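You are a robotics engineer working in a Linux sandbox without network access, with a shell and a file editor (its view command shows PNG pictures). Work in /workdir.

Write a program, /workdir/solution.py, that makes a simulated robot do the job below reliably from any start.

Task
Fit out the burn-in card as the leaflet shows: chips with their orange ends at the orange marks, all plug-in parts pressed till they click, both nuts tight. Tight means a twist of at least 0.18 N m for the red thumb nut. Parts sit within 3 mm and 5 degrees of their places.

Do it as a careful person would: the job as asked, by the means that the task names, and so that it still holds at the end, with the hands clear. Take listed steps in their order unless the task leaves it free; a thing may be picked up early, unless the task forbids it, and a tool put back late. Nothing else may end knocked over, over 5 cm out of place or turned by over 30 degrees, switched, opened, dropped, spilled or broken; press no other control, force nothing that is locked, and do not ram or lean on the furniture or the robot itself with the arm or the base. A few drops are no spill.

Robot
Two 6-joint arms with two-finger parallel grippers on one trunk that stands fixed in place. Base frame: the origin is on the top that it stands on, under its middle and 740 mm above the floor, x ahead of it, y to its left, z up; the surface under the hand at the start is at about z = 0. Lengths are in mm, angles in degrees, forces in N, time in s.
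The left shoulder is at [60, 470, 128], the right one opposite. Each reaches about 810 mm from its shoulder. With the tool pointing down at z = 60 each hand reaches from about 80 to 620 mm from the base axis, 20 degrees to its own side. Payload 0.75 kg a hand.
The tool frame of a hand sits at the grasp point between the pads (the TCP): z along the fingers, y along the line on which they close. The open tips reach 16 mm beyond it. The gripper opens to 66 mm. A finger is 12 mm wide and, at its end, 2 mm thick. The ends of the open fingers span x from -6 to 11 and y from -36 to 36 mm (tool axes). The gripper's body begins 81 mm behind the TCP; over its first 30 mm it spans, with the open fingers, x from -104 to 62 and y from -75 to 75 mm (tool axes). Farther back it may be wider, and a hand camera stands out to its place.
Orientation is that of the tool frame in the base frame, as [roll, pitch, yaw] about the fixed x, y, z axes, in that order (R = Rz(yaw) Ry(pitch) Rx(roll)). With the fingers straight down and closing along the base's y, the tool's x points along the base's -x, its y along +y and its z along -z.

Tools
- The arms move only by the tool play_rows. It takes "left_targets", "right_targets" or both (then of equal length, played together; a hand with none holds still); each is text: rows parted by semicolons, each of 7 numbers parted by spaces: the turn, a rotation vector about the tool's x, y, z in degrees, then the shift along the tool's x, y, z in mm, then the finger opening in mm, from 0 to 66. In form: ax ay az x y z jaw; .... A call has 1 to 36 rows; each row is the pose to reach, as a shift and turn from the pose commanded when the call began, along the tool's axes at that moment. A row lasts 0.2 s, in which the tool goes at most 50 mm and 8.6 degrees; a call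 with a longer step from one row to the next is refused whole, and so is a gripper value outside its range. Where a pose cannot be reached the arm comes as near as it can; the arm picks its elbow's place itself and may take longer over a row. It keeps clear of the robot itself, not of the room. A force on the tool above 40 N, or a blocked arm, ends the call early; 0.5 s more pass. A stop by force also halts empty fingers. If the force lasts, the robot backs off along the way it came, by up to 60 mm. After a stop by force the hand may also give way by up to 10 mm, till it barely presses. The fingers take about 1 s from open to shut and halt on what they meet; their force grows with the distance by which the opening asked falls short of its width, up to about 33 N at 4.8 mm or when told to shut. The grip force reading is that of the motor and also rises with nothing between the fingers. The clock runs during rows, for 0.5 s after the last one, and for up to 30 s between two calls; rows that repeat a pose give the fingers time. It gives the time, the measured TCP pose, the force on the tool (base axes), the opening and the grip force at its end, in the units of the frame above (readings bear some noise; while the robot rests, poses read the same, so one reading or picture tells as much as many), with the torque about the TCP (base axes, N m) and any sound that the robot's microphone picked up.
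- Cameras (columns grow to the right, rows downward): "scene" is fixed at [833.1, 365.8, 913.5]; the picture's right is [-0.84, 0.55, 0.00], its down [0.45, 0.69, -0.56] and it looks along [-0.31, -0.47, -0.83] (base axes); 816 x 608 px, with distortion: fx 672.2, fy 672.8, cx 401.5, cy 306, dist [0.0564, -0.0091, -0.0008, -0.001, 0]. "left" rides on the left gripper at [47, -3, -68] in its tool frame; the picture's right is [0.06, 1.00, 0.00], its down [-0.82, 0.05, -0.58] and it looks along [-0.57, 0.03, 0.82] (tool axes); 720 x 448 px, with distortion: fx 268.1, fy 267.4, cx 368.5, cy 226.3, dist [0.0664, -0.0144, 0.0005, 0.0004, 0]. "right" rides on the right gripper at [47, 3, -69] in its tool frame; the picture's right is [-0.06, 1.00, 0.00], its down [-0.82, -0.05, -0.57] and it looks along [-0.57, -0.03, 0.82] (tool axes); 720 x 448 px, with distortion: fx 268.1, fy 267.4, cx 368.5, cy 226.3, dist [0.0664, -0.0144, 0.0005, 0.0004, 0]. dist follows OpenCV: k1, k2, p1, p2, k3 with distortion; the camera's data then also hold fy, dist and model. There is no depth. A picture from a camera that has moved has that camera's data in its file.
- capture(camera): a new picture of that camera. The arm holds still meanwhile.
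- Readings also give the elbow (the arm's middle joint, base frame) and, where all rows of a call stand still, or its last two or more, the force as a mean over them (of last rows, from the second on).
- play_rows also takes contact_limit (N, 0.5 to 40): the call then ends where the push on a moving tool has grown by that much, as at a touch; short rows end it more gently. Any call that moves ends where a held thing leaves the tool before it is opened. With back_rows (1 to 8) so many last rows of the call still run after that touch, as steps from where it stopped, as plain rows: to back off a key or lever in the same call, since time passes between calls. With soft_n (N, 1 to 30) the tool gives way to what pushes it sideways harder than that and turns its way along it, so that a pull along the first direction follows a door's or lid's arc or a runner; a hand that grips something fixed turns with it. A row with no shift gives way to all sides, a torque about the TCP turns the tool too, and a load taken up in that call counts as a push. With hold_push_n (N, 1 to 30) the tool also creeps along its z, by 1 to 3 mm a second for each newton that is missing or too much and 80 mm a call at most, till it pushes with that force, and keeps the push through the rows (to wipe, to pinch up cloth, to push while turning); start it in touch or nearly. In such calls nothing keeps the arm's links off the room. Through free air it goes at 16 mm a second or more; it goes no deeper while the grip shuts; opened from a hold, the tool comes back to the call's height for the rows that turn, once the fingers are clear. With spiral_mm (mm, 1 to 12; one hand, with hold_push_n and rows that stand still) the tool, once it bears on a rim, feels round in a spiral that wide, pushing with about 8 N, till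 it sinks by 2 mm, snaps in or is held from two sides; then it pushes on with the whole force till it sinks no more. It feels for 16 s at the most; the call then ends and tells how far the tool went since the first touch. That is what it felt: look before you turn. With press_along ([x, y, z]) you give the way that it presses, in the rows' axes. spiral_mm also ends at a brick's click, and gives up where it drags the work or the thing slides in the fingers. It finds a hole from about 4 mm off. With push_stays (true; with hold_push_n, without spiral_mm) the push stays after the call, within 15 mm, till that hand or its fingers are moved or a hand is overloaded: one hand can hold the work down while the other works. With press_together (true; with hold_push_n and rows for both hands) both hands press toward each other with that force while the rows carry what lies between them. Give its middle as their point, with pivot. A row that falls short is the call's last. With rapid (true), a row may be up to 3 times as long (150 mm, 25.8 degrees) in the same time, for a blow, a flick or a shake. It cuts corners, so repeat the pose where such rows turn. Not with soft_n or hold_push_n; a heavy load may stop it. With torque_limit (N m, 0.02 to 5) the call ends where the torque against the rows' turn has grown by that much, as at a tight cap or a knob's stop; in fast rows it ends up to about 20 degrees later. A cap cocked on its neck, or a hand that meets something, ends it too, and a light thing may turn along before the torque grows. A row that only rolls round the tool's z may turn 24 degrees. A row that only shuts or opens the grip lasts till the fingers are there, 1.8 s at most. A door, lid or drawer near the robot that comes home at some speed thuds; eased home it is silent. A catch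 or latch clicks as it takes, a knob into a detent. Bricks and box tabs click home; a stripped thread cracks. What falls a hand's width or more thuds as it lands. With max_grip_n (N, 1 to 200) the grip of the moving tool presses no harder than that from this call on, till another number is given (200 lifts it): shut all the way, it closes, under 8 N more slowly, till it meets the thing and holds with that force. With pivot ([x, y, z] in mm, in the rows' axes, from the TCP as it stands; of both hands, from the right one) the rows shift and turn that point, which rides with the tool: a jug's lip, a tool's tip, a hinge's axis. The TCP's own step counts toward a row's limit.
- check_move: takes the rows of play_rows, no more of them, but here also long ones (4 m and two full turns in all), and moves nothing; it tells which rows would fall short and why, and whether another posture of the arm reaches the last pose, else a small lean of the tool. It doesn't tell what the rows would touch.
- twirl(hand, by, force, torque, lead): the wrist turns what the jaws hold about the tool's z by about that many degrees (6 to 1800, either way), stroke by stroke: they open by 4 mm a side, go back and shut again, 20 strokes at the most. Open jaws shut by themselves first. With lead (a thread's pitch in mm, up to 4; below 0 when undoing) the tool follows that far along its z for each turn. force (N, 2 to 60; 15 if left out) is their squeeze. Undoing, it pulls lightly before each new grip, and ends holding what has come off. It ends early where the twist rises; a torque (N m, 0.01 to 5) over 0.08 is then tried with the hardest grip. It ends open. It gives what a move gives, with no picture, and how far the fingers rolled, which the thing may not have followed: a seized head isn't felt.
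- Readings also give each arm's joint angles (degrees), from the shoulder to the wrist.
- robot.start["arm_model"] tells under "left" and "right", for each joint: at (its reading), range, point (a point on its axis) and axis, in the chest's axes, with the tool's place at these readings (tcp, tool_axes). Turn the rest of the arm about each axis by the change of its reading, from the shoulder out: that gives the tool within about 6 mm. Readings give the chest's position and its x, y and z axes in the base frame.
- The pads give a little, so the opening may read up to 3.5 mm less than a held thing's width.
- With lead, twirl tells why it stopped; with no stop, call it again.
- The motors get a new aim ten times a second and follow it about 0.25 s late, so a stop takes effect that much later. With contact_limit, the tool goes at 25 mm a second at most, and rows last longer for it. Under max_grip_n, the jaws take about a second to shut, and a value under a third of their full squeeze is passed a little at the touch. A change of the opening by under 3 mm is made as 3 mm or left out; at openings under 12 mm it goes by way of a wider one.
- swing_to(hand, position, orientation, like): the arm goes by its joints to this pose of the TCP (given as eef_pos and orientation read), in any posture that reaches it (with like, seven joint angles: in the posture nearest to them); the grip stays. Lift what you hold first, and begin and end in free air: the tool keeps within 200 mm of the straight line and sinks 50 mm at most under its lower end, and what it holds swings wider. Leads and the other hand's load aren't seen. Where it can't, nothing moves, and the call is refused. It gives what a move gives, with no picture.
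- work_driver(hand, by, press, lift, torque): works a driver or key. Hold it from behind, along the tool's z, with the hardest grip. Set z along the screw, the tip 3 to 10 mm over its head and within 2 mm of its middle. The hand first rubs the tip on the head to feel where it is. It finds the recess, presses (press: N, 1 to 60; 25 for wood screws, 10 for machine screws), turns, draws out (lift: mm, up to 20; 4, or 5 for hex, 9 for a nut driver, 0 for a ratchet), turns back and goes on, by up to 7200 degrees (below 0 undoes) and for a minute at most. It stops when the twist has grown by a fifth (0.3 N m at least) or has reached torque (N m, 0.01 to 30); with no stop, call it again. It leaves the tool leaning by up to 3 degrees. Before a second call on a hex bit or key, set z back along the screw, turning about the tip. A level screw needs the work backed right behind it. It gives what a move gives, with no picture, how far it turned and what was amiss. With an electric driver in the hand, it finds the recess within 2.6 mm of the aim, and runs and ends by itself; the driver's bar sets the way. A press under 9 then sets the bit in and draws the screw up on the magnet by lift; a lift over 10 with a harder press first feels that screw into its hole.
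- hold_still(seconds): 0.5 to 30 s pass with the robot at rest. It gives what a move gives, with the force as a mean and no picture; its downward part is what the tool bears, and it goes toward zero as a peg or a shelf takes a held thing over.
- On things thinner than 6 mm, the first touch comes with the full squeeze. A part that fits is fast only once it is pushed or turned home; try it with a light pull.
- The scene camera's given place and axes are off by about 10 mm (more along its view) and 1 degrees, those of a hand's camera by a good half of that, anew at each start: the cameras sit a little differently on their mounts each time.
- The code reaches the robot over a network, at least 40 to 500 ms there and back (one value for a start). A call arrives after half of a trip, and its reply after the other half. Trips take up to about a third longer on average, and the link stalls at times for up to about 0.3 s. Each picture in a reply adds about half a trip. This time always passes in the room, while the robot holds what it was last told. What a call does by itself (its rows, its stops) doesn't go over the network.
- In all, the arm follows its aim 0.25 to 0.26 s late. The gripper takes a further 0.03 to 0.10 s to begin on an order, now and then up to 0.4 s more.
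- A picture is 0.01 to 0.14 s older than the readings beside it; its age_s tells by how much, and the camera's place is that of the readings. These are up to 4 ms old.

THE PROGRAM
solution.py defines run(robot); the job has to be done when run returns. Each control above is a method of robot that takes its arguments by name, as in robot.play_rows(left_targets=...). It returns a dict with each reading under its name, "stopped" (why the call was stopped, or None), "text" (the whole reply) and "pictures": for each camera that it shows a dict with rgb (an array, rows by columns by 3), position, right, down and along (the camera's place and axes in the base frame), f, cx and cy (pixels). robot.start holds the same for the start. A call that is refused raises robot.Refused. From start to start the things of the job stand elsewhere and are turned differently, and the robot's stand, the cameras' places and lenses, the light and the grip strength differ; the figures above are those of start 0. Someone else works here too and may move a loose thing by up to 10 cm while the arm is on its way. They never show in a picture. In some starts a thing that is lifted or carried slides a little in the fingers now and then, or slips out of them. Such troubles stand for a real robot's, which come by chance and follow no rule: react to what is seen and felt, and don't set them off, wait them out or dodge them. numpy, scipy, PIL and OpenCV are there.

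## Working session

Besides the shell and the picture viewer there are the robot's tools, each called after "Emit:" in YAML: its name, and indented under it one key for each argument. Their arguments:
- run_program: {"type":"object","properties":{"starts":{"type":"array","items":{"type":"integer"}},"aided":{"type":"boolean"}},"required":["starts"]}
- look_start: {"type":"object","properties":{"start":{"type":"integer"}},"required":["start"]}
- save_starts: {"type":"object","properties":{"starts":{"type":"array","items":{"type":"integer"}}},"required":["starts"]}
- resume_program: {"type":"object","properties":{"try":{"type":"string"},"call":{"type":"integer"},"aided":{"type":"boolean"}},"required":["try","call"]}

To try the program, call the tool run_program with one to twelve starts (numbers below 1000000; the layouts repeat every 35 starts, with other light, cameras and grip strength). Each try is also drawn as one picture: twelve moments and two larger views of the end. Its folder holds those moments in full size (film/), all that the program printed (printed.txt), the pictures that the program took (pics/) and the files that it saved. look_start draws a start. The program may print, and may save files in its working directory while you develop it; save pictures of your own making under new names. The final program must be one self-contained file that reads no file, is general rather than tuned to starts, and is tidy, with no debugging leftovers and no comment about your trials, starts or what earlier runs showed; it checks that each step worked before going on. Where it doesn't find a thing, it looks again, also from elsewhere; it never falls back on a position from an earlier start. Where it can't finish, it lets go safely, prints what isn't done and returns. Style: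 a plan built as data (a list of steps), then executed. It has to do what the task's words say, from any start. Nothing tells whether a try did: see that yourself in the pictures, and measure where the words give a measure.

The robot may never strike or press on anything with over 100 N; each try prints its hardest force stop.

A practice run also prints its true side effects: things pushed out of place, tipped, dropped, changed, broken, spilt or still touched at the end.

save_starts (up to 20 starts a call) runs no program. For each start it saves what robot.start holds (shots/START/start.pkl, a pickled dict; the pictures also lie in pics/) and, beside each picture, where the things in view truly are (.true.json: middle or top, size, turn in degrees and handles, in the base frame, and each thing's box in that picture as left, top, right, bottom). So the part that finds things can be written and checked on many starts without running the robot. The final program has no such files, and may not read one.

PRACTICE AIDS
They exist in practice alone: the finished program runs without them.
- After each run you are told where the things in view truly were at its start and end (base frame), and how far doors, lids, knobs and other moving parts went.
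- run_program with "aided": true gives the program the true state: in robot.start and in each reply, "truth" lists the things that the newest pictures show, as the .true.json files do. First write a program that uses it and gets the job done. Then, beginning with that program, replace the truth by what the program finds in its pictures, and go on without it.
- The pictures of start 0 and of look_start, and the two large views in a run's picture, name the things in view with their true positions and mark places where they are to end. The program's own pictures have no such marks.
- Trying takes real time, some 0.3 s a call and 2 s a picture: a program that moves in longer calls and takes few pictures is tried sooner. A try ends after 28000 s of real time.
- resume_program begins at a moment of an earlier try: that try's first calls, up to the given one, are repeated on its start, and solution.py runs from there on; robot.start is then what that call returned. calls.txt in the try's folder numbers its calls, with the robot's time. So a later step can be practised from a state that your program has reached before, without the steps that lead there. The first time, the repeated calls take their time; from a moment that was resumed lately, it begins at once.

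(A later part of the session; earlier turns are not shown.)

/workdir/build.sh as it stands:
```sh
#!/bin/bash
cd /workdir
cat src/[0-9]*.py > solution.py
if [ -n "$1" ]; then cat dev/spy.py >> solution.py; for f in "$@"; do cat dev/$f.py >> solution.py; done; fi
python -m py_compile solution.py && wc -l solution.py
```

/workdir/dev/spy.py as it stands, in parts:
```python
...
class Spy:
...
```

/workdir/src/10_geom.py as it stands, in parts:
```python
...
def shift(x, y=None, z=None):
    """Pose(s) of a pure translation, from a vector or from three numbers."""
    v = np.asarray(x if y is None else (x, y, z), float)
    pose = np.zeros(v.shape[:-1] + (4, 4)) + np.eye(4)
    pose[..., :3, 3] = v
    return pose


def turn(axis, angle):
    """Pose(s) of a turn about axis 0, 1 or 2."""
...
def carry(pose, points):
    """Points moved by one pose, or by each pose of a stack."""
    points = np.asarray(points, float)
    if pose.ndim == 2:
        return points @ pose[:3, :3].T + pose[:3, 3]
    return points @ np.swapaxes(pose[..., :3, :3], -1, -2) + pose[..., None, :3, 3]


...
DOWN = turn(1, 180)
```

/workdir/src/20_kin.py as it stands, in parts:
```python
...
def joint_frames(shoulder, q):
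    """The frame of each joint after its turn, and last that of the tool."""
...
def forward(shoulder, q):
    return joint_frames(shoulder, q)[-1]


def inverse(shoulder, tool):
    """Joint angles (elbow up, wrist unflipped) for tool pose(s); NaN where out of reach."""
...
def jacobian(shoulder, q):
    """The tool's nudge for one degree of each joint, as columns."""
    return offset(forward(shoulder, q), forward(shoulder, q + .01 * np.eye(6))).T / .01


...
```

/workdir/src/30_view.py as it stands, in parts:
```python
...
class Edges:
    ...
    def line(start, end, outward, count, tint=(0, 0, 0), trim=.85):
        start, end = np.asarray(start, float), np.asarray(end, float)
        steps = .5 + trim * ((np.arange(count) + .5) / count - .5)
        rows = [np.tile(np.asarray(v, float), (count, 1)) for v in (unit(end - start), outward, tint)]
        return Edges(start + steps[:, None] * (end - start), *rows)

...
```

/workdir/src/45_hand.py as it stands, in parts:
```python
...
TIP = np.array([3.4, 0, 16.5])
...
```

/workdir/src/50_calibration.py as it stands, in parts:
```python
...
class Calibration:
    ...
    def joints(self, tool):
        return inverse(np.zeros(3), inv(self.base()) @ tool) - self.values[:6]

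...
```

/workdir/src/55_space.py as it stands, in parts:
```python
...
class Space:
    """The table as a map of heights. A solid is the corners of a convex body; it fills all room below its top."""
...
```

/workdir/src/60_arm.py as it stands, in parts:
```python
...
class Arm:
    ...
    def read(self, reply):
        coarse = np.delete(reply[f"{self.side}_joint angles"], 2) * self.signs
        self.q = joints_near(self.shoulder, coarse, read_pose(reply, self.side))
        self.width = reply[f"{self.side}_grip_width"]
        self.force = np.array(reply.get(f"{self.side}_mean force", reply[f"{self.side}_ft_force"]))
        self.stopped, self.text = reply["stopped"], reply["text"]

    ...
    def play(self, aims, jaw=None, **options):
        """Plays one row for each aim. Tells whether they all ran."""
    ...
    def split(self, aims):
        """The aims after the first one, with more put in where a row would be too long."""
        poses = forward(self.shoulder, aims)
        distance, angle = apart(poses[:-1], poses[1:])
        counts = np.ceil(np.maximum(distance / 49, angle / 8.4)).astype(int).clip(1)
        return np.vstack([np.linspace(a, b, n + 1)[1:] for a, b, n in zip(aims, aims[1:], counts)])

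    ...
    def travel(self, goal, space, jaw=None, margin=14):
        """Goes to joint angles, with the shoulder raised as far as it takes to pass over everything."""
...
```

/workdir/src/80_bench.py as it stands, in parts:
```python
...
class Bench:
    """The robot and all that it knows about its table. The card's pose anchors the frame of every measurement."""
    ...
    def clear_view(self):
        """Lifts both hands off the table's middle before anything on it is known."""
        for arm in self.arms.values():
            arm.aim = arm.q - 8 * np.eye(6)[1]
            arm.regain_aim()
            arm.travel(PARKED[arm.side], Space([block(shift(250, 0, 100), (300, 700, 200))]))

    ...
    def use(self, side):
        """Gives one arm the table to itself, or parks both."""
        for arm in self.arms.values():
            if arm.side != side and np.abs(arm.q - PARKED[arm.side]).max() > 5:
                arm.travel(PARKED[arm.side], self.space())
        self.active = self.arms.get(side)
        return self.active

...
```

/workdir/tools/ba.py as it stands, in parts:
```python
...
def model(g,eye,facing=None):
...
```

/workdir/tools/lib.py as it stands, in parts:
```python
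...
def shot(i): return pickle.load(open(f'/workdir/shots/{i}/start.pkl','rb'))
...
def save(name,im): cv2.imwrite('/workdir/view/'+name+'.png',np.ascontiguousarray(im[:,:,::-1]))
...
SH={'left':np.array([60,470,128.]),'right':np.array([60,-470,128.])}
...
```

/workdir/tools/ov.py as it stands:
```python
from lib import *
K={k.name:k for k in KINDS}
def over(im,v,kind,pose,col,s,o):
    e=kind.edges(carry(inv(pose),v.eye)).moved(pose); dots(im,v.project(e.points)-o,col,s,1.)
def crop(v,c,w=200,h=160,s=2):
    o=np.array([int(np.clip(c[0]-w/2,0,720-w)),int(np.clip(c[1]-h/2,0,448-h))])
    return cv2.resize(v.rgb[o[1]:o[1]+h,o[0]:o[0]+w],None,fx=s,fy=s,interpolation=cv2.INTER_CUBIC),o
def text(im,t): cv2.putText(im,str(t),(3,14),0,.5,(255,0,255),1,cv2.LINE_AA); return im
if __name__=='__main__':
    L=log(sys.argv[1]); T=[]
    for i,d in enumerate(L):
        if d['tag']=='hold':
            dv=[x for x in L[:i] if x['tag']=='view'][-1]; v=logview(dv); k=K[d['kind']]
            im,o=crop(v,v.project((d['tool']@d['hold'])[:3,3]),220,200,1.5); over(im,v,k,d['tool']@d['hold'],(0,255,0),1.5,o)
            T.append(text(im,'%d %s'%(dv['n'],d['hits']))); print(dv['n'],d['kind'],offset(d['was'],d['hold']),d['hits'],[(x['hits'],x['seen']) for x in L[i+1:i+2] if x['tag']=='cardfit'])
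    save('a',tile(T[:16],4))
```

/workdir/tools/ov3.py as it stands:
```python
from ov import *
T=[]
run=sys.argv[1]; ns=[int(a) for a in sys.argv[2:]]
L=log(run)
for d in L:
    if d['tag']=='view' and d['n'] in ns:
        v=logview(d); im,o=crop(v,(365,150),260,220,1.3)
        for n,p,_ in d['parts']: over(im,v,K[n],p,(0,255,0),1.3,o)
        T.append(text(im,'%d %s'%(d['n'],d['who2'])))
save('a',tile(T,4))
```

View /workdir/view/a.png

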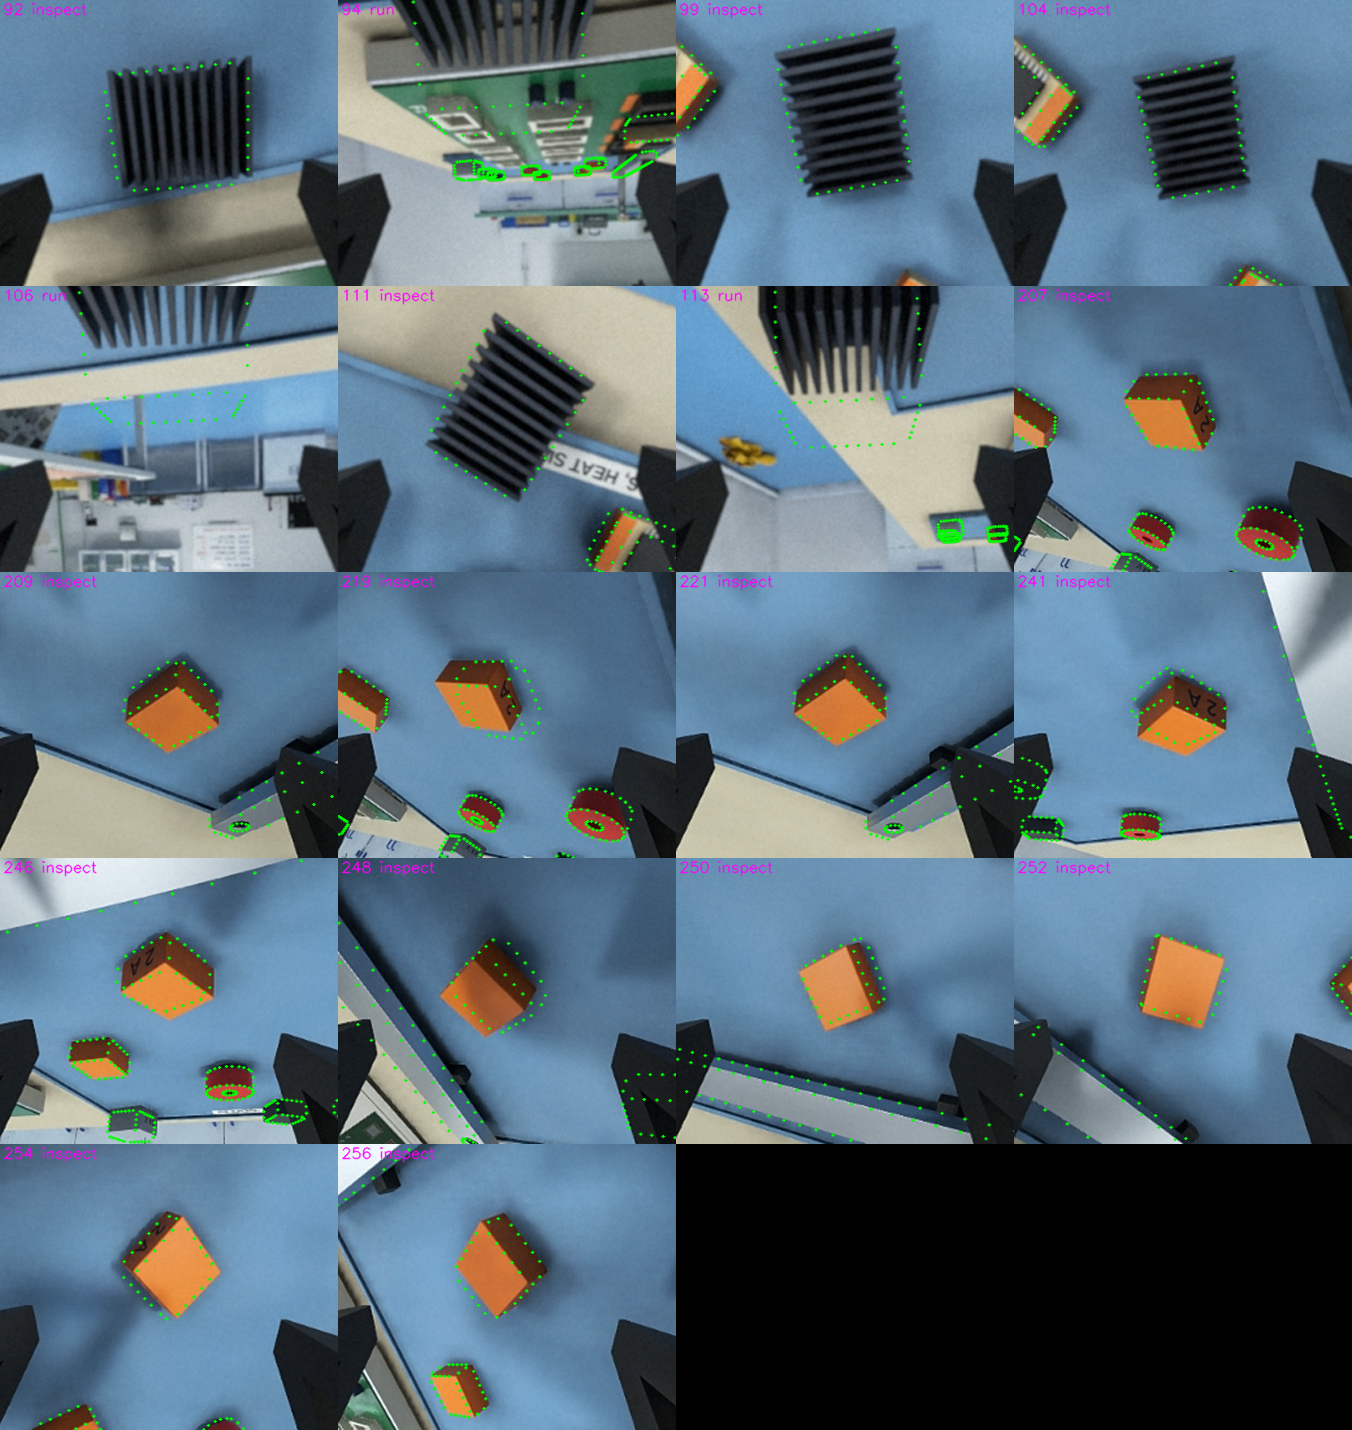

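```bash
cd /workdir/tools; cat > cl.py <<'EOF'
from lib import *
C=pickle.load(open(f'/workdir/runs/{sys.argv[1]}/calls.pkl','rb'))
for c in C:
    if int(sys.argv[2])<=c['n']<=int(sys.argv[3]):
        sh=SH[c['side']]; print(c['n'],len(c['aims']),'q',c['q'].round(1),'dq',(c['q']-c['q0']).round(2),'lag',(c['aims'][-1]-c['q']).round(2),'tip',carry(forward(sh,c['q']),TIP).round(1),'w',c['width'],'F',c['force'].round(),c['extra'])
EOF
python cl.py 010_start0 210 218; python cl.py 010_start0 66 88;  python ov3.py 010_start0 211 223 239
```

```text
210 19 q [-28.9  53.9  37.8  -9.  117.9 -17.8] dq [  8.43   0.46  -1.14 -19.56   3.64 140.11] lag [ 0.17 -1.22  0.18 -0.39 -0.08  0.61] tip [454.4 216.9  63.3] w 65.9 F [-4.  2. -1.] ['stops so far: 1, the hardest at 42 N']
212 4 q [-28.7  55.4  39.9  -7.7 115.4 -16.6] dq [ 0.24  1.26  2.43  1.27 -2.64  1.15] lag [ 0.   -0.94  1.05 -0.16 -0.89  0.44] tip [456.2 222.6  39.3] w 34.0 F [-4.  2.  4.] ['stops so far: 1, the hardest at 42 N']
213 2 q [-28.7  55.4  40.6  -8.1 114.6 -16.4] dq [-0.05 -0.03  0.69 -0.44 -0.79  0.28] lag [-0.32 -1.52  0.71 -0.45 -0.44  0.15] tip [455.3 220.8  36. ] w 34.0 F [11. -5.  2.] ['stops so far: 1, the hardest at 42 N']
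214 3 q [-28.9  55.5  41.9  -7.9 113.1 -17. ] dq [-0.13  0.13  1.27  0.21 -1.54 -0.61] lag [-0.26 -0.7   0.77 -0.03 -0.54 -0.05] tip [454.9 220.2  27.7] w 34.0 F [ 3. -2.  5.] ['stops so far: 1, the hardest at 42 N']
215 1 q [-28.8  55.6  41.9  -7.9 113.  -16.9] dq [ 0.02  0.07  0.06 -0.01 -0.05  0.03] lag [-0.28 -0.77  0.71 -0.02 -0.5  -0.08] tip [454.7 220.4  26.8] w 0.0 F [ 4. -2.  4.] ['stops so far: 1, the hardest at 42 N']
216 1 q [-28.4  55.5  42.1  -7.8 112.9 -16.8] dq [ 0.42 -0.1   0.14  0.1  -0.1   0.15] lag [-0.71 -0.67  0.56 -0.11 -0.4  -0.23] tip [456.6 223.7  26.9] w 33.9 F [10. -5.  2.] ['stops so far: 1, the hardest at 42 N']
217 4 q [-28.8  55.8  37.3  -8.5 117.9 -18. ] dq [-0.38  0.28 -4.75 -0.66  4.95 -1.26] lag [-0.33 -2.71  0.36 -0.12 -0.33  0.23] tip [455.4 219.5  50. ] w 34.0 F [-2.  2. -5.] ['stops so far: 1, the hardest at 42 N']
218 12 q [-14.7  12.8 115.1 -54.2  43.4  55.8] dq [ 14.08 -42.92  77.82 -45.76 -74.52  73.88] lag [ 0.   -1.31  0.08 -0.5  -0.28  0.52] tip [444.3 245.   56. ] w 65.9 F [11. -2. -3.] ['stops so far: 1, the hardest at 42 N']
66 3 q [ 9.9 43.7 59.  -0.3 77.9 35.3] dq [ 0.23  0.85  3.7  -0.89 -5.38  1.17] lag [ 0.16 -0.62  0.49  0.08 -0.5  -0.1 ] tip [ 589.9 -376.7   21.7] w 44.0 F [ 3. -0.  4.] []
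67 2 q [ 9.9 43.5 59.9  0.2 77.2 35.2] dq [ 0.02 -0.25  0.97  0.51 -0.7  -0.09] lag [ 0.14 -2.13 -0.17  0.22  0.02 -0.01] tip [ 587.8 -374.9   19.1] w 44.0 F [21.  4. -1.] []
68 2 q [10.  43.4 58.6  0.  78.4 35.2] dq [ 0.03 -0.03 -1.36 -0.17  1.13  0.06] lag [ 0.12 -2.33 -0.51 -0.05 -0.12 -0.08] tip [ 590.3 -374.9   26.3] w 44.0 F [-2.  0. -6.] []
69 2 q [10.  42.8 59.8  0.  77.4 35.3] dq [-0.   -0.59  1.25 -0.01 -1.01  0.1 ] lag [ 0.12 -1.95 -0.33 -0.04  0.13 -0.18] tip [ 589.1 -375.1   25.5] w 44.0 F [22.  3. -1.] []
70 3 q [ 9.9 43.5 60.5  0.  75.8 35. ] dq [-0.    0.69  0.7   0.02 -1.52 -0.31] lag [ 0.09 -0.26 -0.38 -0.05  0.4  -0.19] tip [ 590.1 -374.9   15.4] w 44.0 F [ 3. -0.  4.] []
71 1 q [ 9.9 43.9 60.3  0.  76.3 34.8] dq [-0.01  0.38 -0.17  0.01  0.49 -0.21] lag [ 0.1  -0.64 -0.21 -0.06 -0.09  0.02] tip [ 588.3 -375.3   12.7] w 32.8 F [-7. -1.  2.] []
72 5 q [10.  42.  55.7 -0.  82.9 34.9] dq [ 0.01 -1.94 -4.6  -0.08  6.62  0.03] lag [ 0.06 -2.44 -0.67  0.01 -0.11 -0.  ] tip [ 588.5 -375.4   54.7] w 32.8 F [ 0.  0. -6.] []
73 16 q [ 37.7  23.3  86.1   0.5  70.8 -53.6] dq [ 27.74 -18.67  30.34   0.55 -12.18 -88.43] lag [-0.07 -1.95  0.34  0.16 -0.45 -0.43] tip [ 419.6 -193.2   64.2] w 32.8 F [12.  9. -0.] []
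75 5 q [ 37.7  25.2  88.4  -0.   67.  -53.6] dq [ 0.06  2.05  1.97 -0.62 -3.38  0.27] lag [-0.11 -0.32  0.04 -0.04 -0.08 -0.02] tip [ 419.4 -195.7   37.7] w 32.8 F [2. 2. 4.] []
76 2 q [ 37.7  25.4  88.4  -0.1  67.1 -53.7] dq [-0.01  0.2   0.01 -0.05  0.07 -0.08] lag [-0.17 -0.52 -0.84  0.01  0.12  0.06] tip [ 419.1 -196.3   36.1] w 32.8 F [-7. -5. -0.] []
77 2 q [ 37.7  25.3  88.1  -0.1  67.3 -53.4] dq [-0.   -0.11 -0.31 -0.04  0.21  0.3 ] lag [-0.21 -2.12 -0.58  0.05 -0.03 -0.24] tip [ 420.1 -195.6   38.5] w 32.8 F [-1.  0. -6.] []
78 2 q [ 37.7  25.   88.3  -0.   67.1 -53.4] dq [-0.02 -0.25  0.25  0.11 -0.2  -0.06] lag [-0.24 -1.86  0.05  0.28 -0.05 -0.52] tip [ 419.8 -195.7   39.3] w 32.8 F [11.  8. -2.] []
79 2 q [ 37.6  25.3  88.6   0.2  67.2 -53.7] dq [-0.03  0.26  0.26  0.21  0.07 -0.31] lag [-0.24 -0.38 -0.22  0.07  0.05 -0.21] tip [ 417.7 -196.6   36. ] w 32.8 F [-4. -2.  1.] []
80 2 q [ 37.6  25.4  88.5   0.1  67.1 -53.7] dq [-0.02  0.05 -0.06 -0.06 -0.05  0.  ] lag [-0.22 -0.43 -0.9  -0.2   0.1  -0.21] tip [ 418.3 -196.7   35.9] w 32.8 F [-10.  -6.  -2.] []
82 4 q [ 37.7  25.8  88.9  -0.   66.  -53.7] dq [ 0.11  0.46  0.41 -0.21 -1.05  0.03] lag [-0.29 -0.31  0.43 -0.07 -0.62 -0.18] tip [ 419.6 -195.8   31. ] w 32.8 F [ 3.  4. 10.] []
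83 4 q [ 37.5  25.8  88.9   0.4  66.  -54. ] dq [-0.17  0.01  0.01  0.39 -0.04 -0.33] lag [-0.19 -0.2   0.46  0.08 -0.25 -0.07] tip [ 419.7 -195.7   30.9] w 32.8 F [-1. -1.  9.] []
84 4 q [ 37.5  25.6  89.1   0.3  65.6 -54. ] dq [ 0.02 -0.14  0.26 -0.04 -0.34  0.03] lag [-0.21  0.25  0.41  0.13  0.06 -0.11] tip [ 419.6 -195.7   30.8] w 32.8 F [ 6.  6. 15.] []
85 4 q [ 37.5  25.5  89.3   0.3  65.4 -54.1] dq [-0.   -0.08  0.16  0.03 -0.2  -0.12] lag [-0.21  0.73  0.53  0.13  0.22  0.01] tip [ 419.6 -195.7   30.7] w 32.8 F [ 5.  4. 19.] []
87 3 q [ 37.5  25.5  89.3   0.4  65.4 -54.2] dq [ 0.03  0.04 -0.16  0.06  0.19 -0.04] lag [-0.13 -1.27 -0.21  0.01 -0.22 -0.16] tip [ 419.7 -195.6   31.1] w 32.8 F [-2. -1. -1.] []
88 1 q [ 37.5  25.5  89.3   0.4  65.4 -54.3] dq [ 0.   -0.   -0.01 -0.    0.02 -0.1 ] lag [-0.13 -1.26 -0.2   0.01 -0.24 -0.06] tip [ 419.7 -195.6   31.2] w 41.9 F [-0. -0. -2.] []
```

View /workdir/view/a.png

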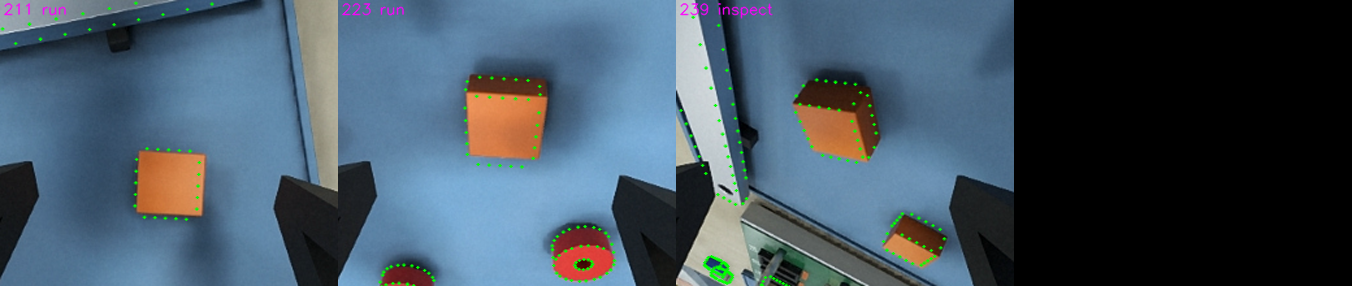

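```bash
cd /workdir/tools; cat > fr.py <<'EOF'
from lib import *
import matplotlib
EOF
python -c "import matplotlib" 2>&1; cat > fr.py <<'EOF'
from lib import *
def feats(q):
    F=joint_frames(np.zeros(3),q); r=np.array([np.cos(np.radians(q[0])),np.sin(np.radians(q[0])),0])
    e=F[2][:3,3]@r; w=F[4][:3,3]@r; t=F[-1][:3,2]@r
    return e/300,(w-e)/300,t,F[4][2,0]*0+np.cross(F[-1][:3,2],-Z)@F[4][:3,1],np.cross(F[-1][:3,2],-Z)@F[3][:3,2]
im=np.full((1200,1400,3),255,np.uint8); col=0
for run in sys.argv[1:]:
  C=pickle.load(open(f'/workdir/runs/{run}/calls.pkl','rb'))
  for side in ('left','right'):
    R=[]
    for c in C:
        if c['side']!=side or len(c['aims'])<2 or forward(SH[side],c['q'])[2,3]<55 and len(c['aims'])>2: continue
        a=c['aims']; st=a[-1]-a[-2]; R.append((c['q'],c['q']-c['q0'],a[-1]-c['q'],st,len(a)))
    if len(R)<25: continue
    print(run,side,len(R))
    for j in range(6):
        S=[r for r in R if abs(r[1][j])>.25 and np.sign(r[1][j])==np.sign(r[3][j])]
        s=np.array([np.sign(r[1][j]) for r in S]); y=np.array([r[2][j] for r in S]); f=np.array([feats(r[0]) for r in S]); v=np.array([r[3][j] for r in S]); small=np.array([r[4]<=3 for r in S])
        g={1:f[:,0]*.55+f[:,1]*.3+f[:,2]*.1,2:f[:,1]*.75+f[:,2]*.25,4:f[:,3],3:f[:,4]}.get(j,0*s)
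        A=np.column_stack([1+0*s,g,s,s*np.abs(g),s*small,np.clip(v,-4,4)]); x=np.linalg.lstsq(A,y,rcond=None)[0]
        print('  j',j,len(S),'c,g,s,s|g|,small,v',x,'rms %.2f'%(y-A@x).std(),'plain %.2f'%(y-A[:,[0,2]]@np.linalg.lstsq(A[:,[0,2]],y,rcond=None)[0]).std())
        if col<3:
          for gg,yy,ss,sm in zip(g if j in(1,2,3,4) else np.clip(v,-4,4)/4,y,s,small): cv2.circle(im,(int(col*460+230+gg*220),int(j*200+100-(yy+(j==1))*45)),3,(255,0,0) if ss>0 else (0,0,255),-1 if sm else 1)
          cv2.line(im,(col*460,j*200+100),(col*460+450,j*200+100),(200,200,200))
    col+=1
save('a',im)
EOF
python fr.py 010_start0 010_start19
```

```text
Traceback (most recent call last):
  File "<string>", line 1, in <module>
    import matplotlib
ModuleNotFoundError: No module named 'matplotlib'
010_start0 left 42
  j 0 35 c,g,s,s|g|,small,v [-0.03 -0.    0.17  0.   -0.13 -0.02] rms 0.18 plain 0.19
  j 1 36 c,g,s,s|g|,small,v [ 0.59 -2.73  0.26  0.55  0.    0.26] rms 0.43 plain 0.61
  j 2 41 c,g,s,s|g|,small,v [ 1.94 -2.9  -1.99  2.58  0.78  0.24] rms 0.77 plain 0.92
  j 3 40 c,g,s,s|g|,small,v [-0.12 -0.31 -0.01  0.38  0.03  0.11] rms 0.24 plain 0.34
  j 4 42 c,g,s,s|g|,small,v [-0.2   0.36  0.12  0.11  0.06  0.  ] rms 0.38 plain 0.40
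  j 5 38 c,g,s,s|g|,small,v [ 0.08  0.   -0.1   0.    0.    0.16] rms 0.32 plain 0.39
010_start0 right 105
  j 0 48 c,g,s,s|g|,small,v [-0.02  0.    0.06  0.    0.02  0.08] rms 0.17 plain 0.19
  j 1 57 c,g,s,s|g|,small,v [-0.14 -1.51  0.05  1.21 -0.01  0.03] rms 0.22 plain 0.44
  j 2 70 c,g,s,s|g|,small,v [-0.74  0.4   0.86 -0.43 -0.23  0.01] rms 0.38 plain 0.40
  j 3 57 c,g,s,s|g|,small,v [ 0.05 -0.4   0.12  0.01 -0.06  0.04] rms 0.16 plain 0.22
  j 4 67 c,g,s,s|g|,small,v [ 0.04 -0.29  0.36  0.02 -0.21 -0.04] rms 0.29 plain 0.32
  j 5 56 c,g,s,s|g|,small,v [ 0.01 -0.    0.11  0.   -0.    0.05] rms 0.27 plain 0.28
010_start19 left 39
  j 0 30 c,g,s,s|g|,small,v [ 0.02 -0.    0.2   0.   -0.17 -0.12] rms 0.23 plain 0.26
  j 1 34 c,g,s,s|g|,small,v [-0.03 -1.86 -0.23  1.66  0.    0.12] rms 0.24 plain 0.54
  j 2 38 c,g,s,s|g|,small,v [ 0.24 -1.   -0.37  0.81 -0.01  0.2 ] rms 0.53 plain 0.63
  j 3 34 c,g,s,s|g|,small,v [-0.03 -0.54  0.08  0.13  0.06  0.04] rms 0.18 plain 0.29
  j 4 35 c,g,s,s|g|,small,v [ 0.03 -0.03  0.15 -0.15 -0.39  0.12] rms 0.32 plain 0.35
  j 5 35 c,g,s,s|g|,small,v [ 0.    0.   -0.07  0.    0.    0.07] rms 0.32 plain 0.33
010_start19 right 107
  j 0 46 c,g,s,s|g|,small,v [-0.05 -0.    0.1   0.    0.05  0.01] rms 0.17 plain 0.17
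  j 1 53 c,g,s,s|g|,small,v [-0.01 -1.82  0.25  0.74  0.    0.11] rms 0.24 plain 0.48
  j 2 66 c,g,s,s|g|,small,v [-0.15 -0.27  0.53 -0.09 -0.18  0.07] rms 0.32 plain 0.34
  j 3 56 c,g,s,s|g|,small,v [ 0.04 -0.29  0.03  0.11 -0.03  0.12] rms 0.15 plain 0.22
  j 4 66 c,g,s,s|g|,small,v [-0.04 -0.24  0.13 -0.03 -0.1   0.11] rms 0.25 plain 0.27
  j 5 58 c,g,s,s|g|,small,v [-0.07 -0.   -0.    0.    0.09  0.08] rms 0.22 plain 0.24
```

View /workdir/view/a.png

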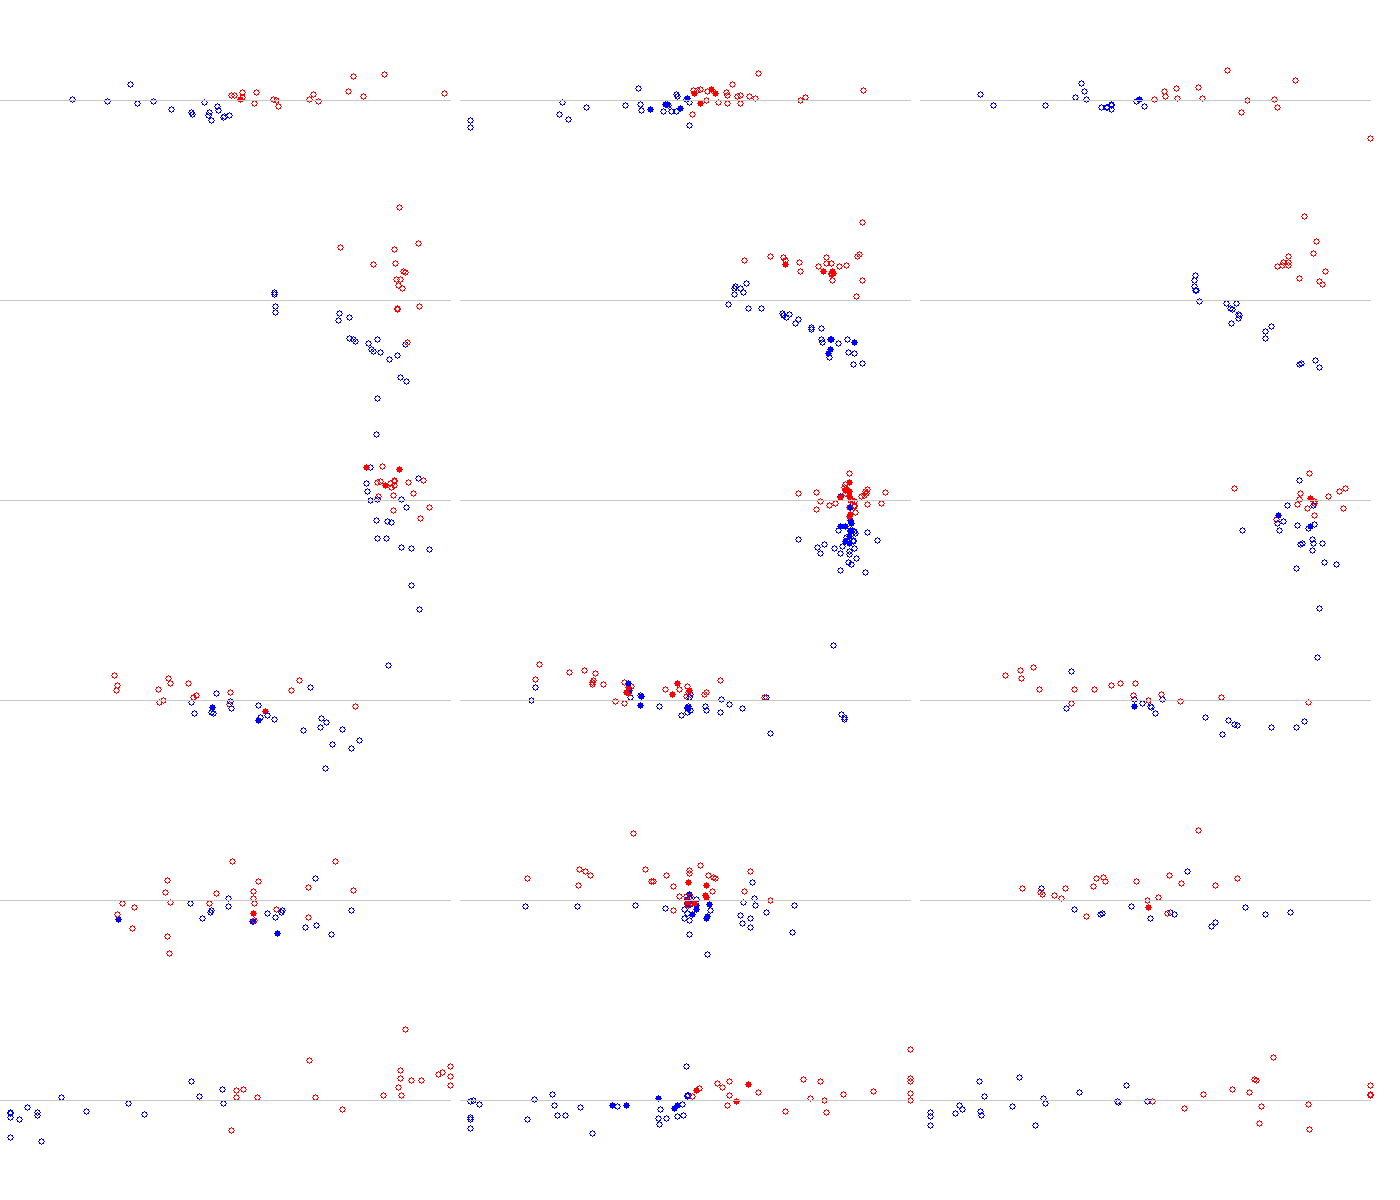

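```bash
cd /workdir; cat > dev/e2.py <<'EOF'
def run(robot):
    robot = Spy(robot); np.set_printoptions(precision=2)
    b = Bench(robot); b.clear_view(); arm = b.arms["right"]
    T = shift(430, -330, 200) @ turn(2, 30) @ DOWN
    arm.travel(arm.model.joints(T), Space([]))
    def watch(tag, n=4):
        out = [arm.aim - arm.q]; t = [robot.t]
        for k in range(n):
            arm.read(robot.hold_still(seconds=.5)); out.append(arm.aim - arm.q); t.append(robot.t)
        print(tag, "dt %.2f" % (t[1] - t[0]), *[out[k] for k in (0, 1, 2, n)])
    watch("travel")
    for step in (3, 1, .3, .3, -.3, -.6, -.6, -.6, -.3, -1, -3, .3, .6, .6, .6, .3):
        arm.play(np.linspace(arm.aim, arm.aim + step * np.array([.5, 1, 1, 1, -1, 1]), 3)[1:]); watch("%4.1f" % step, 3)
    b.use(None)
EOF
./build.sh e2
```

```text
1790 solution.py
```

Emit:
run_program:
  starts: [0]
  aided: true

```text
start 0: the program crashed; ended at 97 s after 73 calls; force stops 0; side effects: none; picture: runs/011_start0/film.png
truly, at the start (base frame, mm): burn-in card middle [475.0, -170.0, 46.0], turned 90.0 degrees; heat sink middle [517.0, -514.0, 22.0], turned -102.0 degrees; heat sink middle [612.0, -567.0, 22.0], turned -171.0 degrees; heat sink middle [643.0, -434.0, 25.0], turned 76.0 degrees; heat sink middle [496.0, -366.0, 22.0], turned -97.0 degrees; clamp bar middle [380.0, 140.0, 21.0], turned 90.0 degrees; chip carrier middle [430.0, -514.0, 16.0], turned 126.0 degrees; chip carrier middle [608.0, -504.0, 16.0], turned 175.0 degrees; chip carrier middle [558.0, -456.0, 16.0], turned -65.0 degrees; chip carrier middle [590.0, -375.0, 16.0], turned -26.0 degrees; yellow load module middle [410.0, -445.0, 22.0], turned 90.0 degrees; red load module middle [376.0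, -506.0, 17.0], turned -20.0 degrees; white load module middle [288.0, -483.0, 9.0], turned -158.0 degrees; blue load module middle [290.0, -403.0, 9.0], turned 105.0 degrees; orange fuse holder middle [451.0, 219.0, 15.0], turned 166.0 degrees; orange fuse holder middle [435.0, 119.0, 15.0], turned -63.0 degrees
truly, at the end (base frame, mm): burn-in card middle [475.0, -170.0, 46.0], turned 90.0 degrees; heat sink middle [517.0, -514.0, 22.0], turned -102.0 degrees; heat sink middle [612.0, -567.0, 22.0], turned -171.0 degrees; heat sink middle [643.0, -434.0, 25.0], turned 76.0 degrees; heat sink middle [496.0, -366.0, 22.0], turned -97.0 degrees; clamp bar middle [380.0, 140.0, 21.0], turned 90.0 degrees; chip carrier middle [430.0, -514.0, 16.0], turned 126.0 degrees; chip carrier middle [608.0, -504.0, 16.0], turned 175.0 degrees; chip carrier middle [558.0, -456.0, 16.0], turned -65.0 degrees; chip carrier middle [590.0, -375.0, 16.0], turned -26.0 degrees; yellow load module middle [410.0, -445.0, 22.0], turned 90.0 degrees; red load module middle [376.0, -506.0, 17.0], turned -20.0 degrees; white load module middle [288.0, -483.0, 9.0], turned -158.0 degrees; blue load module middle [290.0, -403.0, 9.0], turned 105.0 degrees; orange fuse holder middle [451.0, 219.0, 15.0], turned 166.0 degrees; orange fuse holder middle [435.0, 119.0, 15.0], turned -63.0 degrees
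27 -1.46 -0.83  0.01  0.16 -0.43] [-0.29 -1.4  -0.85  0.    0.21 -0.45]
-0.6 dt 1.40 [-0.18 -1.44 -1.06 -0.1   0.39 -0.23] [-0.17 -1.4  -1.03 -0.11  0.4  -0.21] [-0.15 -1.32 -1.01 -0.12  0.41 -0.18] [-0.14 -1.34 -0.91 -0.12  0.33 -0.18]
-0.3 dt 1.30 [-0.27 -1.57 -0.66  0.01 -0.06 -0.05] [-0.24 -1.57 -0.5   0.   -0.12 -0.02] [-0.23 -1.52 -0.46 -0.01 -0.11  0.  ] [-0.23 -1.49 -0.42 -0.01 -0.19 -0.01]
-1.0 dt 1.30 [-0.26 -1.62 -0.97 -0.19  0.3  -0.54] [-0.22 -1.55 -0.96 -0.2   0.31 -0.5 ] [-0.13 -1.52 -0.94 -0.21  0.34 -0.4 ] [-0.11 -1.52 -0.8  -0.2   0.21 -0.39]
-3.0 dt 1.20 [-0.16 -1.74 -0.67 -0.11  0.06 -0.26] [-0.22 -1.64 -0.66 -0.01 -0.03 -0.31] [-0.2  -1.6  -0.64 -0.03 -0.   -0.3 ] [-0.22 -1.65 -0.45 -0.03 -0.12 -0.3 ]
 0.3 dt 1.40 [-0.05 -1.3  -0.16  0.25 -0.36  0.01] [-0.04 -1.24 -0.22  0.23 -0.27  0.02] [-0.05 -1.23 -0.24  0.23 -0.27  0.01] [-0.03 -1.22 -0.24  0.23 -0.28  0.02]
 0.6 dt 1.30 [ 0.26 -0.53 -0.    0.04 -0.17  0.14] [ 0.25 -0.59  0.02  0.06 -0.23  0.13] [ 0.25 -0.57 -0.04  0.06 -0.18  0.12] [ 0.28 -0.59 -0.01 -0.04 -0.2   0.16]
 0.6 dt 1.30 [ 0.27 -0.27  0.14 -0.   -0.29  0.37] [ 0.25 -0.31  0.14  0.02 -0.35  0.36] [ 0.25 -0.32  0.08  0.02 -0.28  0.36] [ 0.29 -0.32  0.02 -0.08 -0.24  0.4 ]
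 0.6 dt 1.30 [ 0.16 -0.14 -0.05  0.01 -0.14  0.01] [ 0.14 -0.17 -0.16  0.   -0.01 -0.01] [ 0.12 -0.22 -0.16  0.02 -0.06 -0.02] [ 0.14 -0.23 -0.19  0.02 -0.01 -0.01]
 0.3 dt 1.30 [ 0.23 -0.07 -0.33  0.14  0.14  0.26] [ 0.23 -0.06 -0.41  0.14  0.2   0.25] [ 0.23 -0.14 -0.34  0.15  0.12  0.25] [ 0.21 -0.14 -0.4   0.15  0.18  0.23]
Traceback (most recent call last):
  File "solution.py", line 1790, in run
    b.use(None)
    ~~~~~^^^^^^
  File "solution.py", line 1376, in use
    arm.travel(PARKED[arm.side], self.space())
                                 ~~~~~~~~~~^^
  File "solution.py", line 1335, in space
    solids = card_solids(self.card) + leaflet_solids(self.leaflet)
             ~~~~~~~~~~~^^^^^^^^^^^
  File "solution.py", line 1045, in card_solids
    return [block(card @ shift(x, y, top / 2), (length, width, top)) for x, y, length, width, top in blocks]
                  ~~~~~^~~~~~~~~~~~~~~~~~~~~~
ValueError: matmul: Input operand 0 does not have enough dimensions (has 0, gufunc core with signature (n?,k),(k,m?)->(n?,m?) requires 1)
```

```bash
cd /workdir; head -19 runs/011_start0/printed.txt | cut -c1-170; python - <<'EOF'
import sys; sys.path.insert(0,'tools')
from lib import *
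r=shot(0); print({k:v for k,v in r.items() if k.startswith('right')}); print(r['pictures']['right']['position'],r['pictures']['right']['right'],r['pictures']['right'].keys())
EOF
```

```text
NEWKEYS 6 hold_still {'left_mean force': [4.82, 2.09, 4.26], 'right_mean force': [-6.81, -3.07, -2.61]}
travel dt 1.20 [ 0.15  0.06 -1.36 -0.08 -0.01 -0.26] [ 0.07 -0.05 -1.27  0.02  0.03 -0.15] [ 0.08 -0.07 -1.2   0.02 -0.03 -0.15] [ 0.03 -0.07 -1.13  0.1   0.02 -0.19]
 3.0 dt 1.30 [ 0.23 -0.18  0.12  0.03 -0.29  0.08] [ 0.25 -0.23  0.08 -0.06 -0.2   0.12] [ 0.24 -0.21 -0.01 -0.06 -0.14  0.11] [ 0.22 -0.24  0.01 -0.05 -0.21  0.08]
 1.0 dt 1.30 [ 0.12 -0.39  0.28  0.19 -0.26  0.04] [ 0.11 -0.39  0.2   0.18 -0.18  0.04] [ 0.13 -0.47  0.27  0.1  -0.27  0.06] [ 0.12 -0.47  0.21  0.09 -0.21  0.06]
 0.3 dt 1.30 [ 0.17 -0.25  0.11  0.3  -0.13  0.3 ] [ 0.15 -0.26  0.04  0.29 -0.06  0.29] [ 0.14 -0.25 -0.02  0.3  -0.01  0.38] [ 0.14 -0.31 -0.    0.31 -0.06  0.36]
 0.3 dt 1.30 [ 0.18 -0.17 -0.02 -0.03 -0.08  0.08] [ 0.22 -0.16 -0.12 -0.12 -0.01  0.13] [ 0.21 -0.23 -0.14 -0.11 -0.02  0.12] [ 0.2  -0.23 -0.19 -0.11  0.02  0.12]
-0.3 dt 1.30 [ 0.02 -0.51 -0.53 -0.27  0.13  0.15] [ 0.02 -0.53 -0.48 -0.27  0.1   0.15] [ 0.02 -0.54 -0.45 -0.27  0.08  0.15] [ 0.03 -0.56 -0.41 -0.27  0.05  0.16]
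-0.6 dt 1.30 [-0.11 -1.14 -0.72 -0.28 -0.04  0.07] [-0.1  -1.16 -0.62 -0.28 -0.12  0.07] [-0.13 -1.13 -0.64 -0.2  -0.04  0.04] [-0.13 -1.13 -0.57 -0.19 -0.1   0.04]
-0.6 dt 1.40 [-0.31 -1.52 -0.94  0.03  0.14 -0.48] [-0.28 -1.51 -0.86  0.02  0.14 -0.45] [-0.27 -1.46 -0.83  0.01  0.16 -0.43] [-0.29 -1.4  -0.85  0.    0.21 -0.45]
-0.6 dt 1.40 [-0.18 -1.44 -1.06 -0.1   0.39 -0.23] [-0.17 -1.4  -1.03 -0.11  0.4  -0.21] [-0.15 -1.32 -1.01 -0.12  0.41 -0.18] [-0.14 -1.34 -0.91 -0.12  0.33 -0.18]
-0.3 dt 1.30 [-0.27 -1.57 -0.66  0.01 -0.06 -0.05] [-0.24 -1.57 -0.5   0.   -0.12 -0.02] [-0.23 -1.52 -0.46 -0.01 -0.11  0.  ] [-0.23 -1.49 -0.42 -0.01 -0.19 -0.01]
-1.0 dt 1.30 [-0.26 -1.62 -0.97 -0.19  0.3  -0.54] [-0.22 -1.55 -0.96 -0.2   0.31 -0.5 ] [-0.13 -1.52 -0.94 -0.21  0.34 -0.4 ] [-0.11 -1.52 -0.8  -0.2   0.21 -0.39]
-3.0 dt 1.20 [-0.16 -1.74 -0.67 -0.11  0.06 -0.26] [-0.22 -1.64 -0.66 -0.01 -0.03 -0.31] [-0.2  -1.6  -0.64 -0.03 -0.   -0.3 ] [-0.22 -1.65 -0.45 -0.03 -0.12 -0.3 ]
 0.3 dt 1.40 [-0.05 -1.3  -0.16  0.25 -0.36  0.01] [-0.04 -1.24 -0.22  0.23 -0.27  0.02] [-0.05 -1.23 -0.24  0.23 -0.27  0.01] [-0.03 -1.22 -0.24  0.23 -0.28  0.02]
 0.6 dt 1.30 [ 0.26 -0.53 -0.    0.04 -0.17  0.14] [ 0.25 -0.59  0.02  0.06 -0.23  0.13] [ 0.25 -0.57 -0.04  0.06 -0.18  0.12] [ 0.28 -0.59 -0.01 -0.04 -0.2   0.16]
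 0.6 dt 1.30 [ 0.27 -0.27  0.14 -0.   -0.29  0.37] [ 0.25 -0.31  0.14  0.02 -0.35  0.36] [ 0.25 -0.32  0.08  0.02 -0.28  0.36] [ 0.29 -0.32  0.02 -0.08 -0.24  0.4 ]
 0.6 dt 1.30 [ 0.16 -0.14 -0.05  0.01 -0.14  0.01] [ 0.14 -0.17 -0.16  0.   -0.01 -0.01] [ 0.12 -0.22 -0.16  0.02 -0.06 -0.02] [ 0.14 -0.23 -0.19  0.02 -0.01 -0.01]
 0.3 dt 1.30 [ 0.23 -0.07 -0.33  0.14  0.14  0.26] [ 0.23 -0.06 -0.41  0.14  0.2   0.25] [ 0.23 -0.14 -0.34  0.15  0.12  0.25] [ 0.21 -0.14 -0.4   0.15  0.18  0.23]
Traceback (most recent call last):
{'right_eef_pos': [365.6, -359.5, 247.2], 'right_orientation': [-179.7, -0.7, 180.0], 'right_ft_force': [-0.4, -0.3, -0.1], 'right_wrist_torque': [0.0, 0.02, 0.0], 'right_grip_width': 65.9, 'right_grasp_force': 0.1, 'right_joint angles': [19.9, -6.0, 0.0, 93.2, 0.0, 93.6, 19.8], 'right_elbow': [85.9, -460.0, 432.9]}
[ 319.8 -356.7  316.5] [ 0.06  1.   -0.  ] dict_keys(['position', 'right', 'down', 'along', 'f', 'cx', 'cy', 'fy', 'dist', 'model', 'age_s', 'rgb'])
```

```bash
cd /workdir; tail -8 runs/011_start0/calls.txt | cut -c1-250; python - <<'EOF'
import sys,re; sys.path.insert(0,'tools')
from lib import *
sh=SH['right']; aim=inverse(sh,shift(430,-330,200)@turn(2,30)@DOWN); print(aim)
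J=jacobian(sh,aim)
for l in open('runs/011_start0/printed.txt').read().split('\n')[2:18]:
    a=np.array([[float(x) for x in g.split()] for g in re.findall(r'\[(.*?)\]',l)]); print(l[:4],(J@a[0]),(J@a[-1]))
EOF
```

```text
66 88.3 s play_rows
67 89.6 s hold_still
68 90.9 s hold_still
69 92.2 s hold_still
70 93.4 s play_rows
71 94.7 s hold_still
72 96.0 s hold_still
73 97.2 s hold_still
[20.73  7.1  86.45  0.   86.45 -9.27]
 3.0 [-0.29  1.7   0.62  0.15 -0.32  0.15] [-0.11  1.4   1.6   0.11 -0.43  0.14]
 1.0 [-1.14  1.16  1.23  0.31 -0.28  0.07] [-1.02  0.83  2.15  0.25 -0.41  0.05]
 0.3 [-1.05  1.98  1.15  0.38 -0.15 -0.15] [-0.89  1.85  2.14  0.42 -0.24 -0.24]
 0.3 [-0.27  1.11  1.28  0.07 -0.26  0.1 ] [-0.01  1.06  2.58  0.04 -0.41  0.09]
-0.3 [ 1.15 -0.42  6.29  0.07 -0.95 -0.11] [ 0.9  -0.44  6.01  0.07 -0.96 -0.11]
-0.6 [ 1.97 -1.11 11.63  0.41 -1.88 -0.16] [ 1.58 -1.07 10.78  0.46 -1.75 -0.16]
-0.6 [ 1.83 -1.48 15.41  0.85 -2.16  0.17] [ 1.41 -1.61 14.11  0.72 -1.91  0.16]
-0.6 [ 1.38 -1.18 15.48  0.65 -2.01  0.06] [ 1.08 -1.07 14.01  0.57 -1.84  0.05]
-0.3 [ 1.35 -1.44 14.29  0.82 -2.14 -0.22] [ 0.94 -1.38 12.48  0.73 -1.97 -0.22]
-1.0 [ 1.45 -2.08 16.25  0.63 -2.21  0.29] [ 0.9  -1.22 14.68  0.56 -2.04  0.29]
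-3.0 [ 0.68 -1.33 15.52  0.73 -2.24  0.11] [ 0.63 -1.5  13.74  0.76 -2.09  0.08]
 0.3 [ 0.03  0.57  9.81  0.88 -1.61 -0.08] [ 0.13  0.68  9.68  0.83 -1.55 -0.06]
 0.6 [-0.75  1.78  3.66  0.29 -0.64  0.12] [-0.64  1.68  4.13  0.25 -0.76  0.12]
 0.6 [-0.53  1.79  1.13  0.15 -0.39 -0.1 ] [-0.27  1.74  2.1   0.12 -0.53 -0.11]
 0.6 [ 0.07  1.24  1.23  0.13 -0.31  0.15] [ 0.07  1.14  2.58  0.17 -0.4   0.15]
 0.3 [-0.1   2.18  2.21  0.22 -0.19 -0.04] [-0.02  2.1   3.06  0.27 -0.28 -0.03]
```

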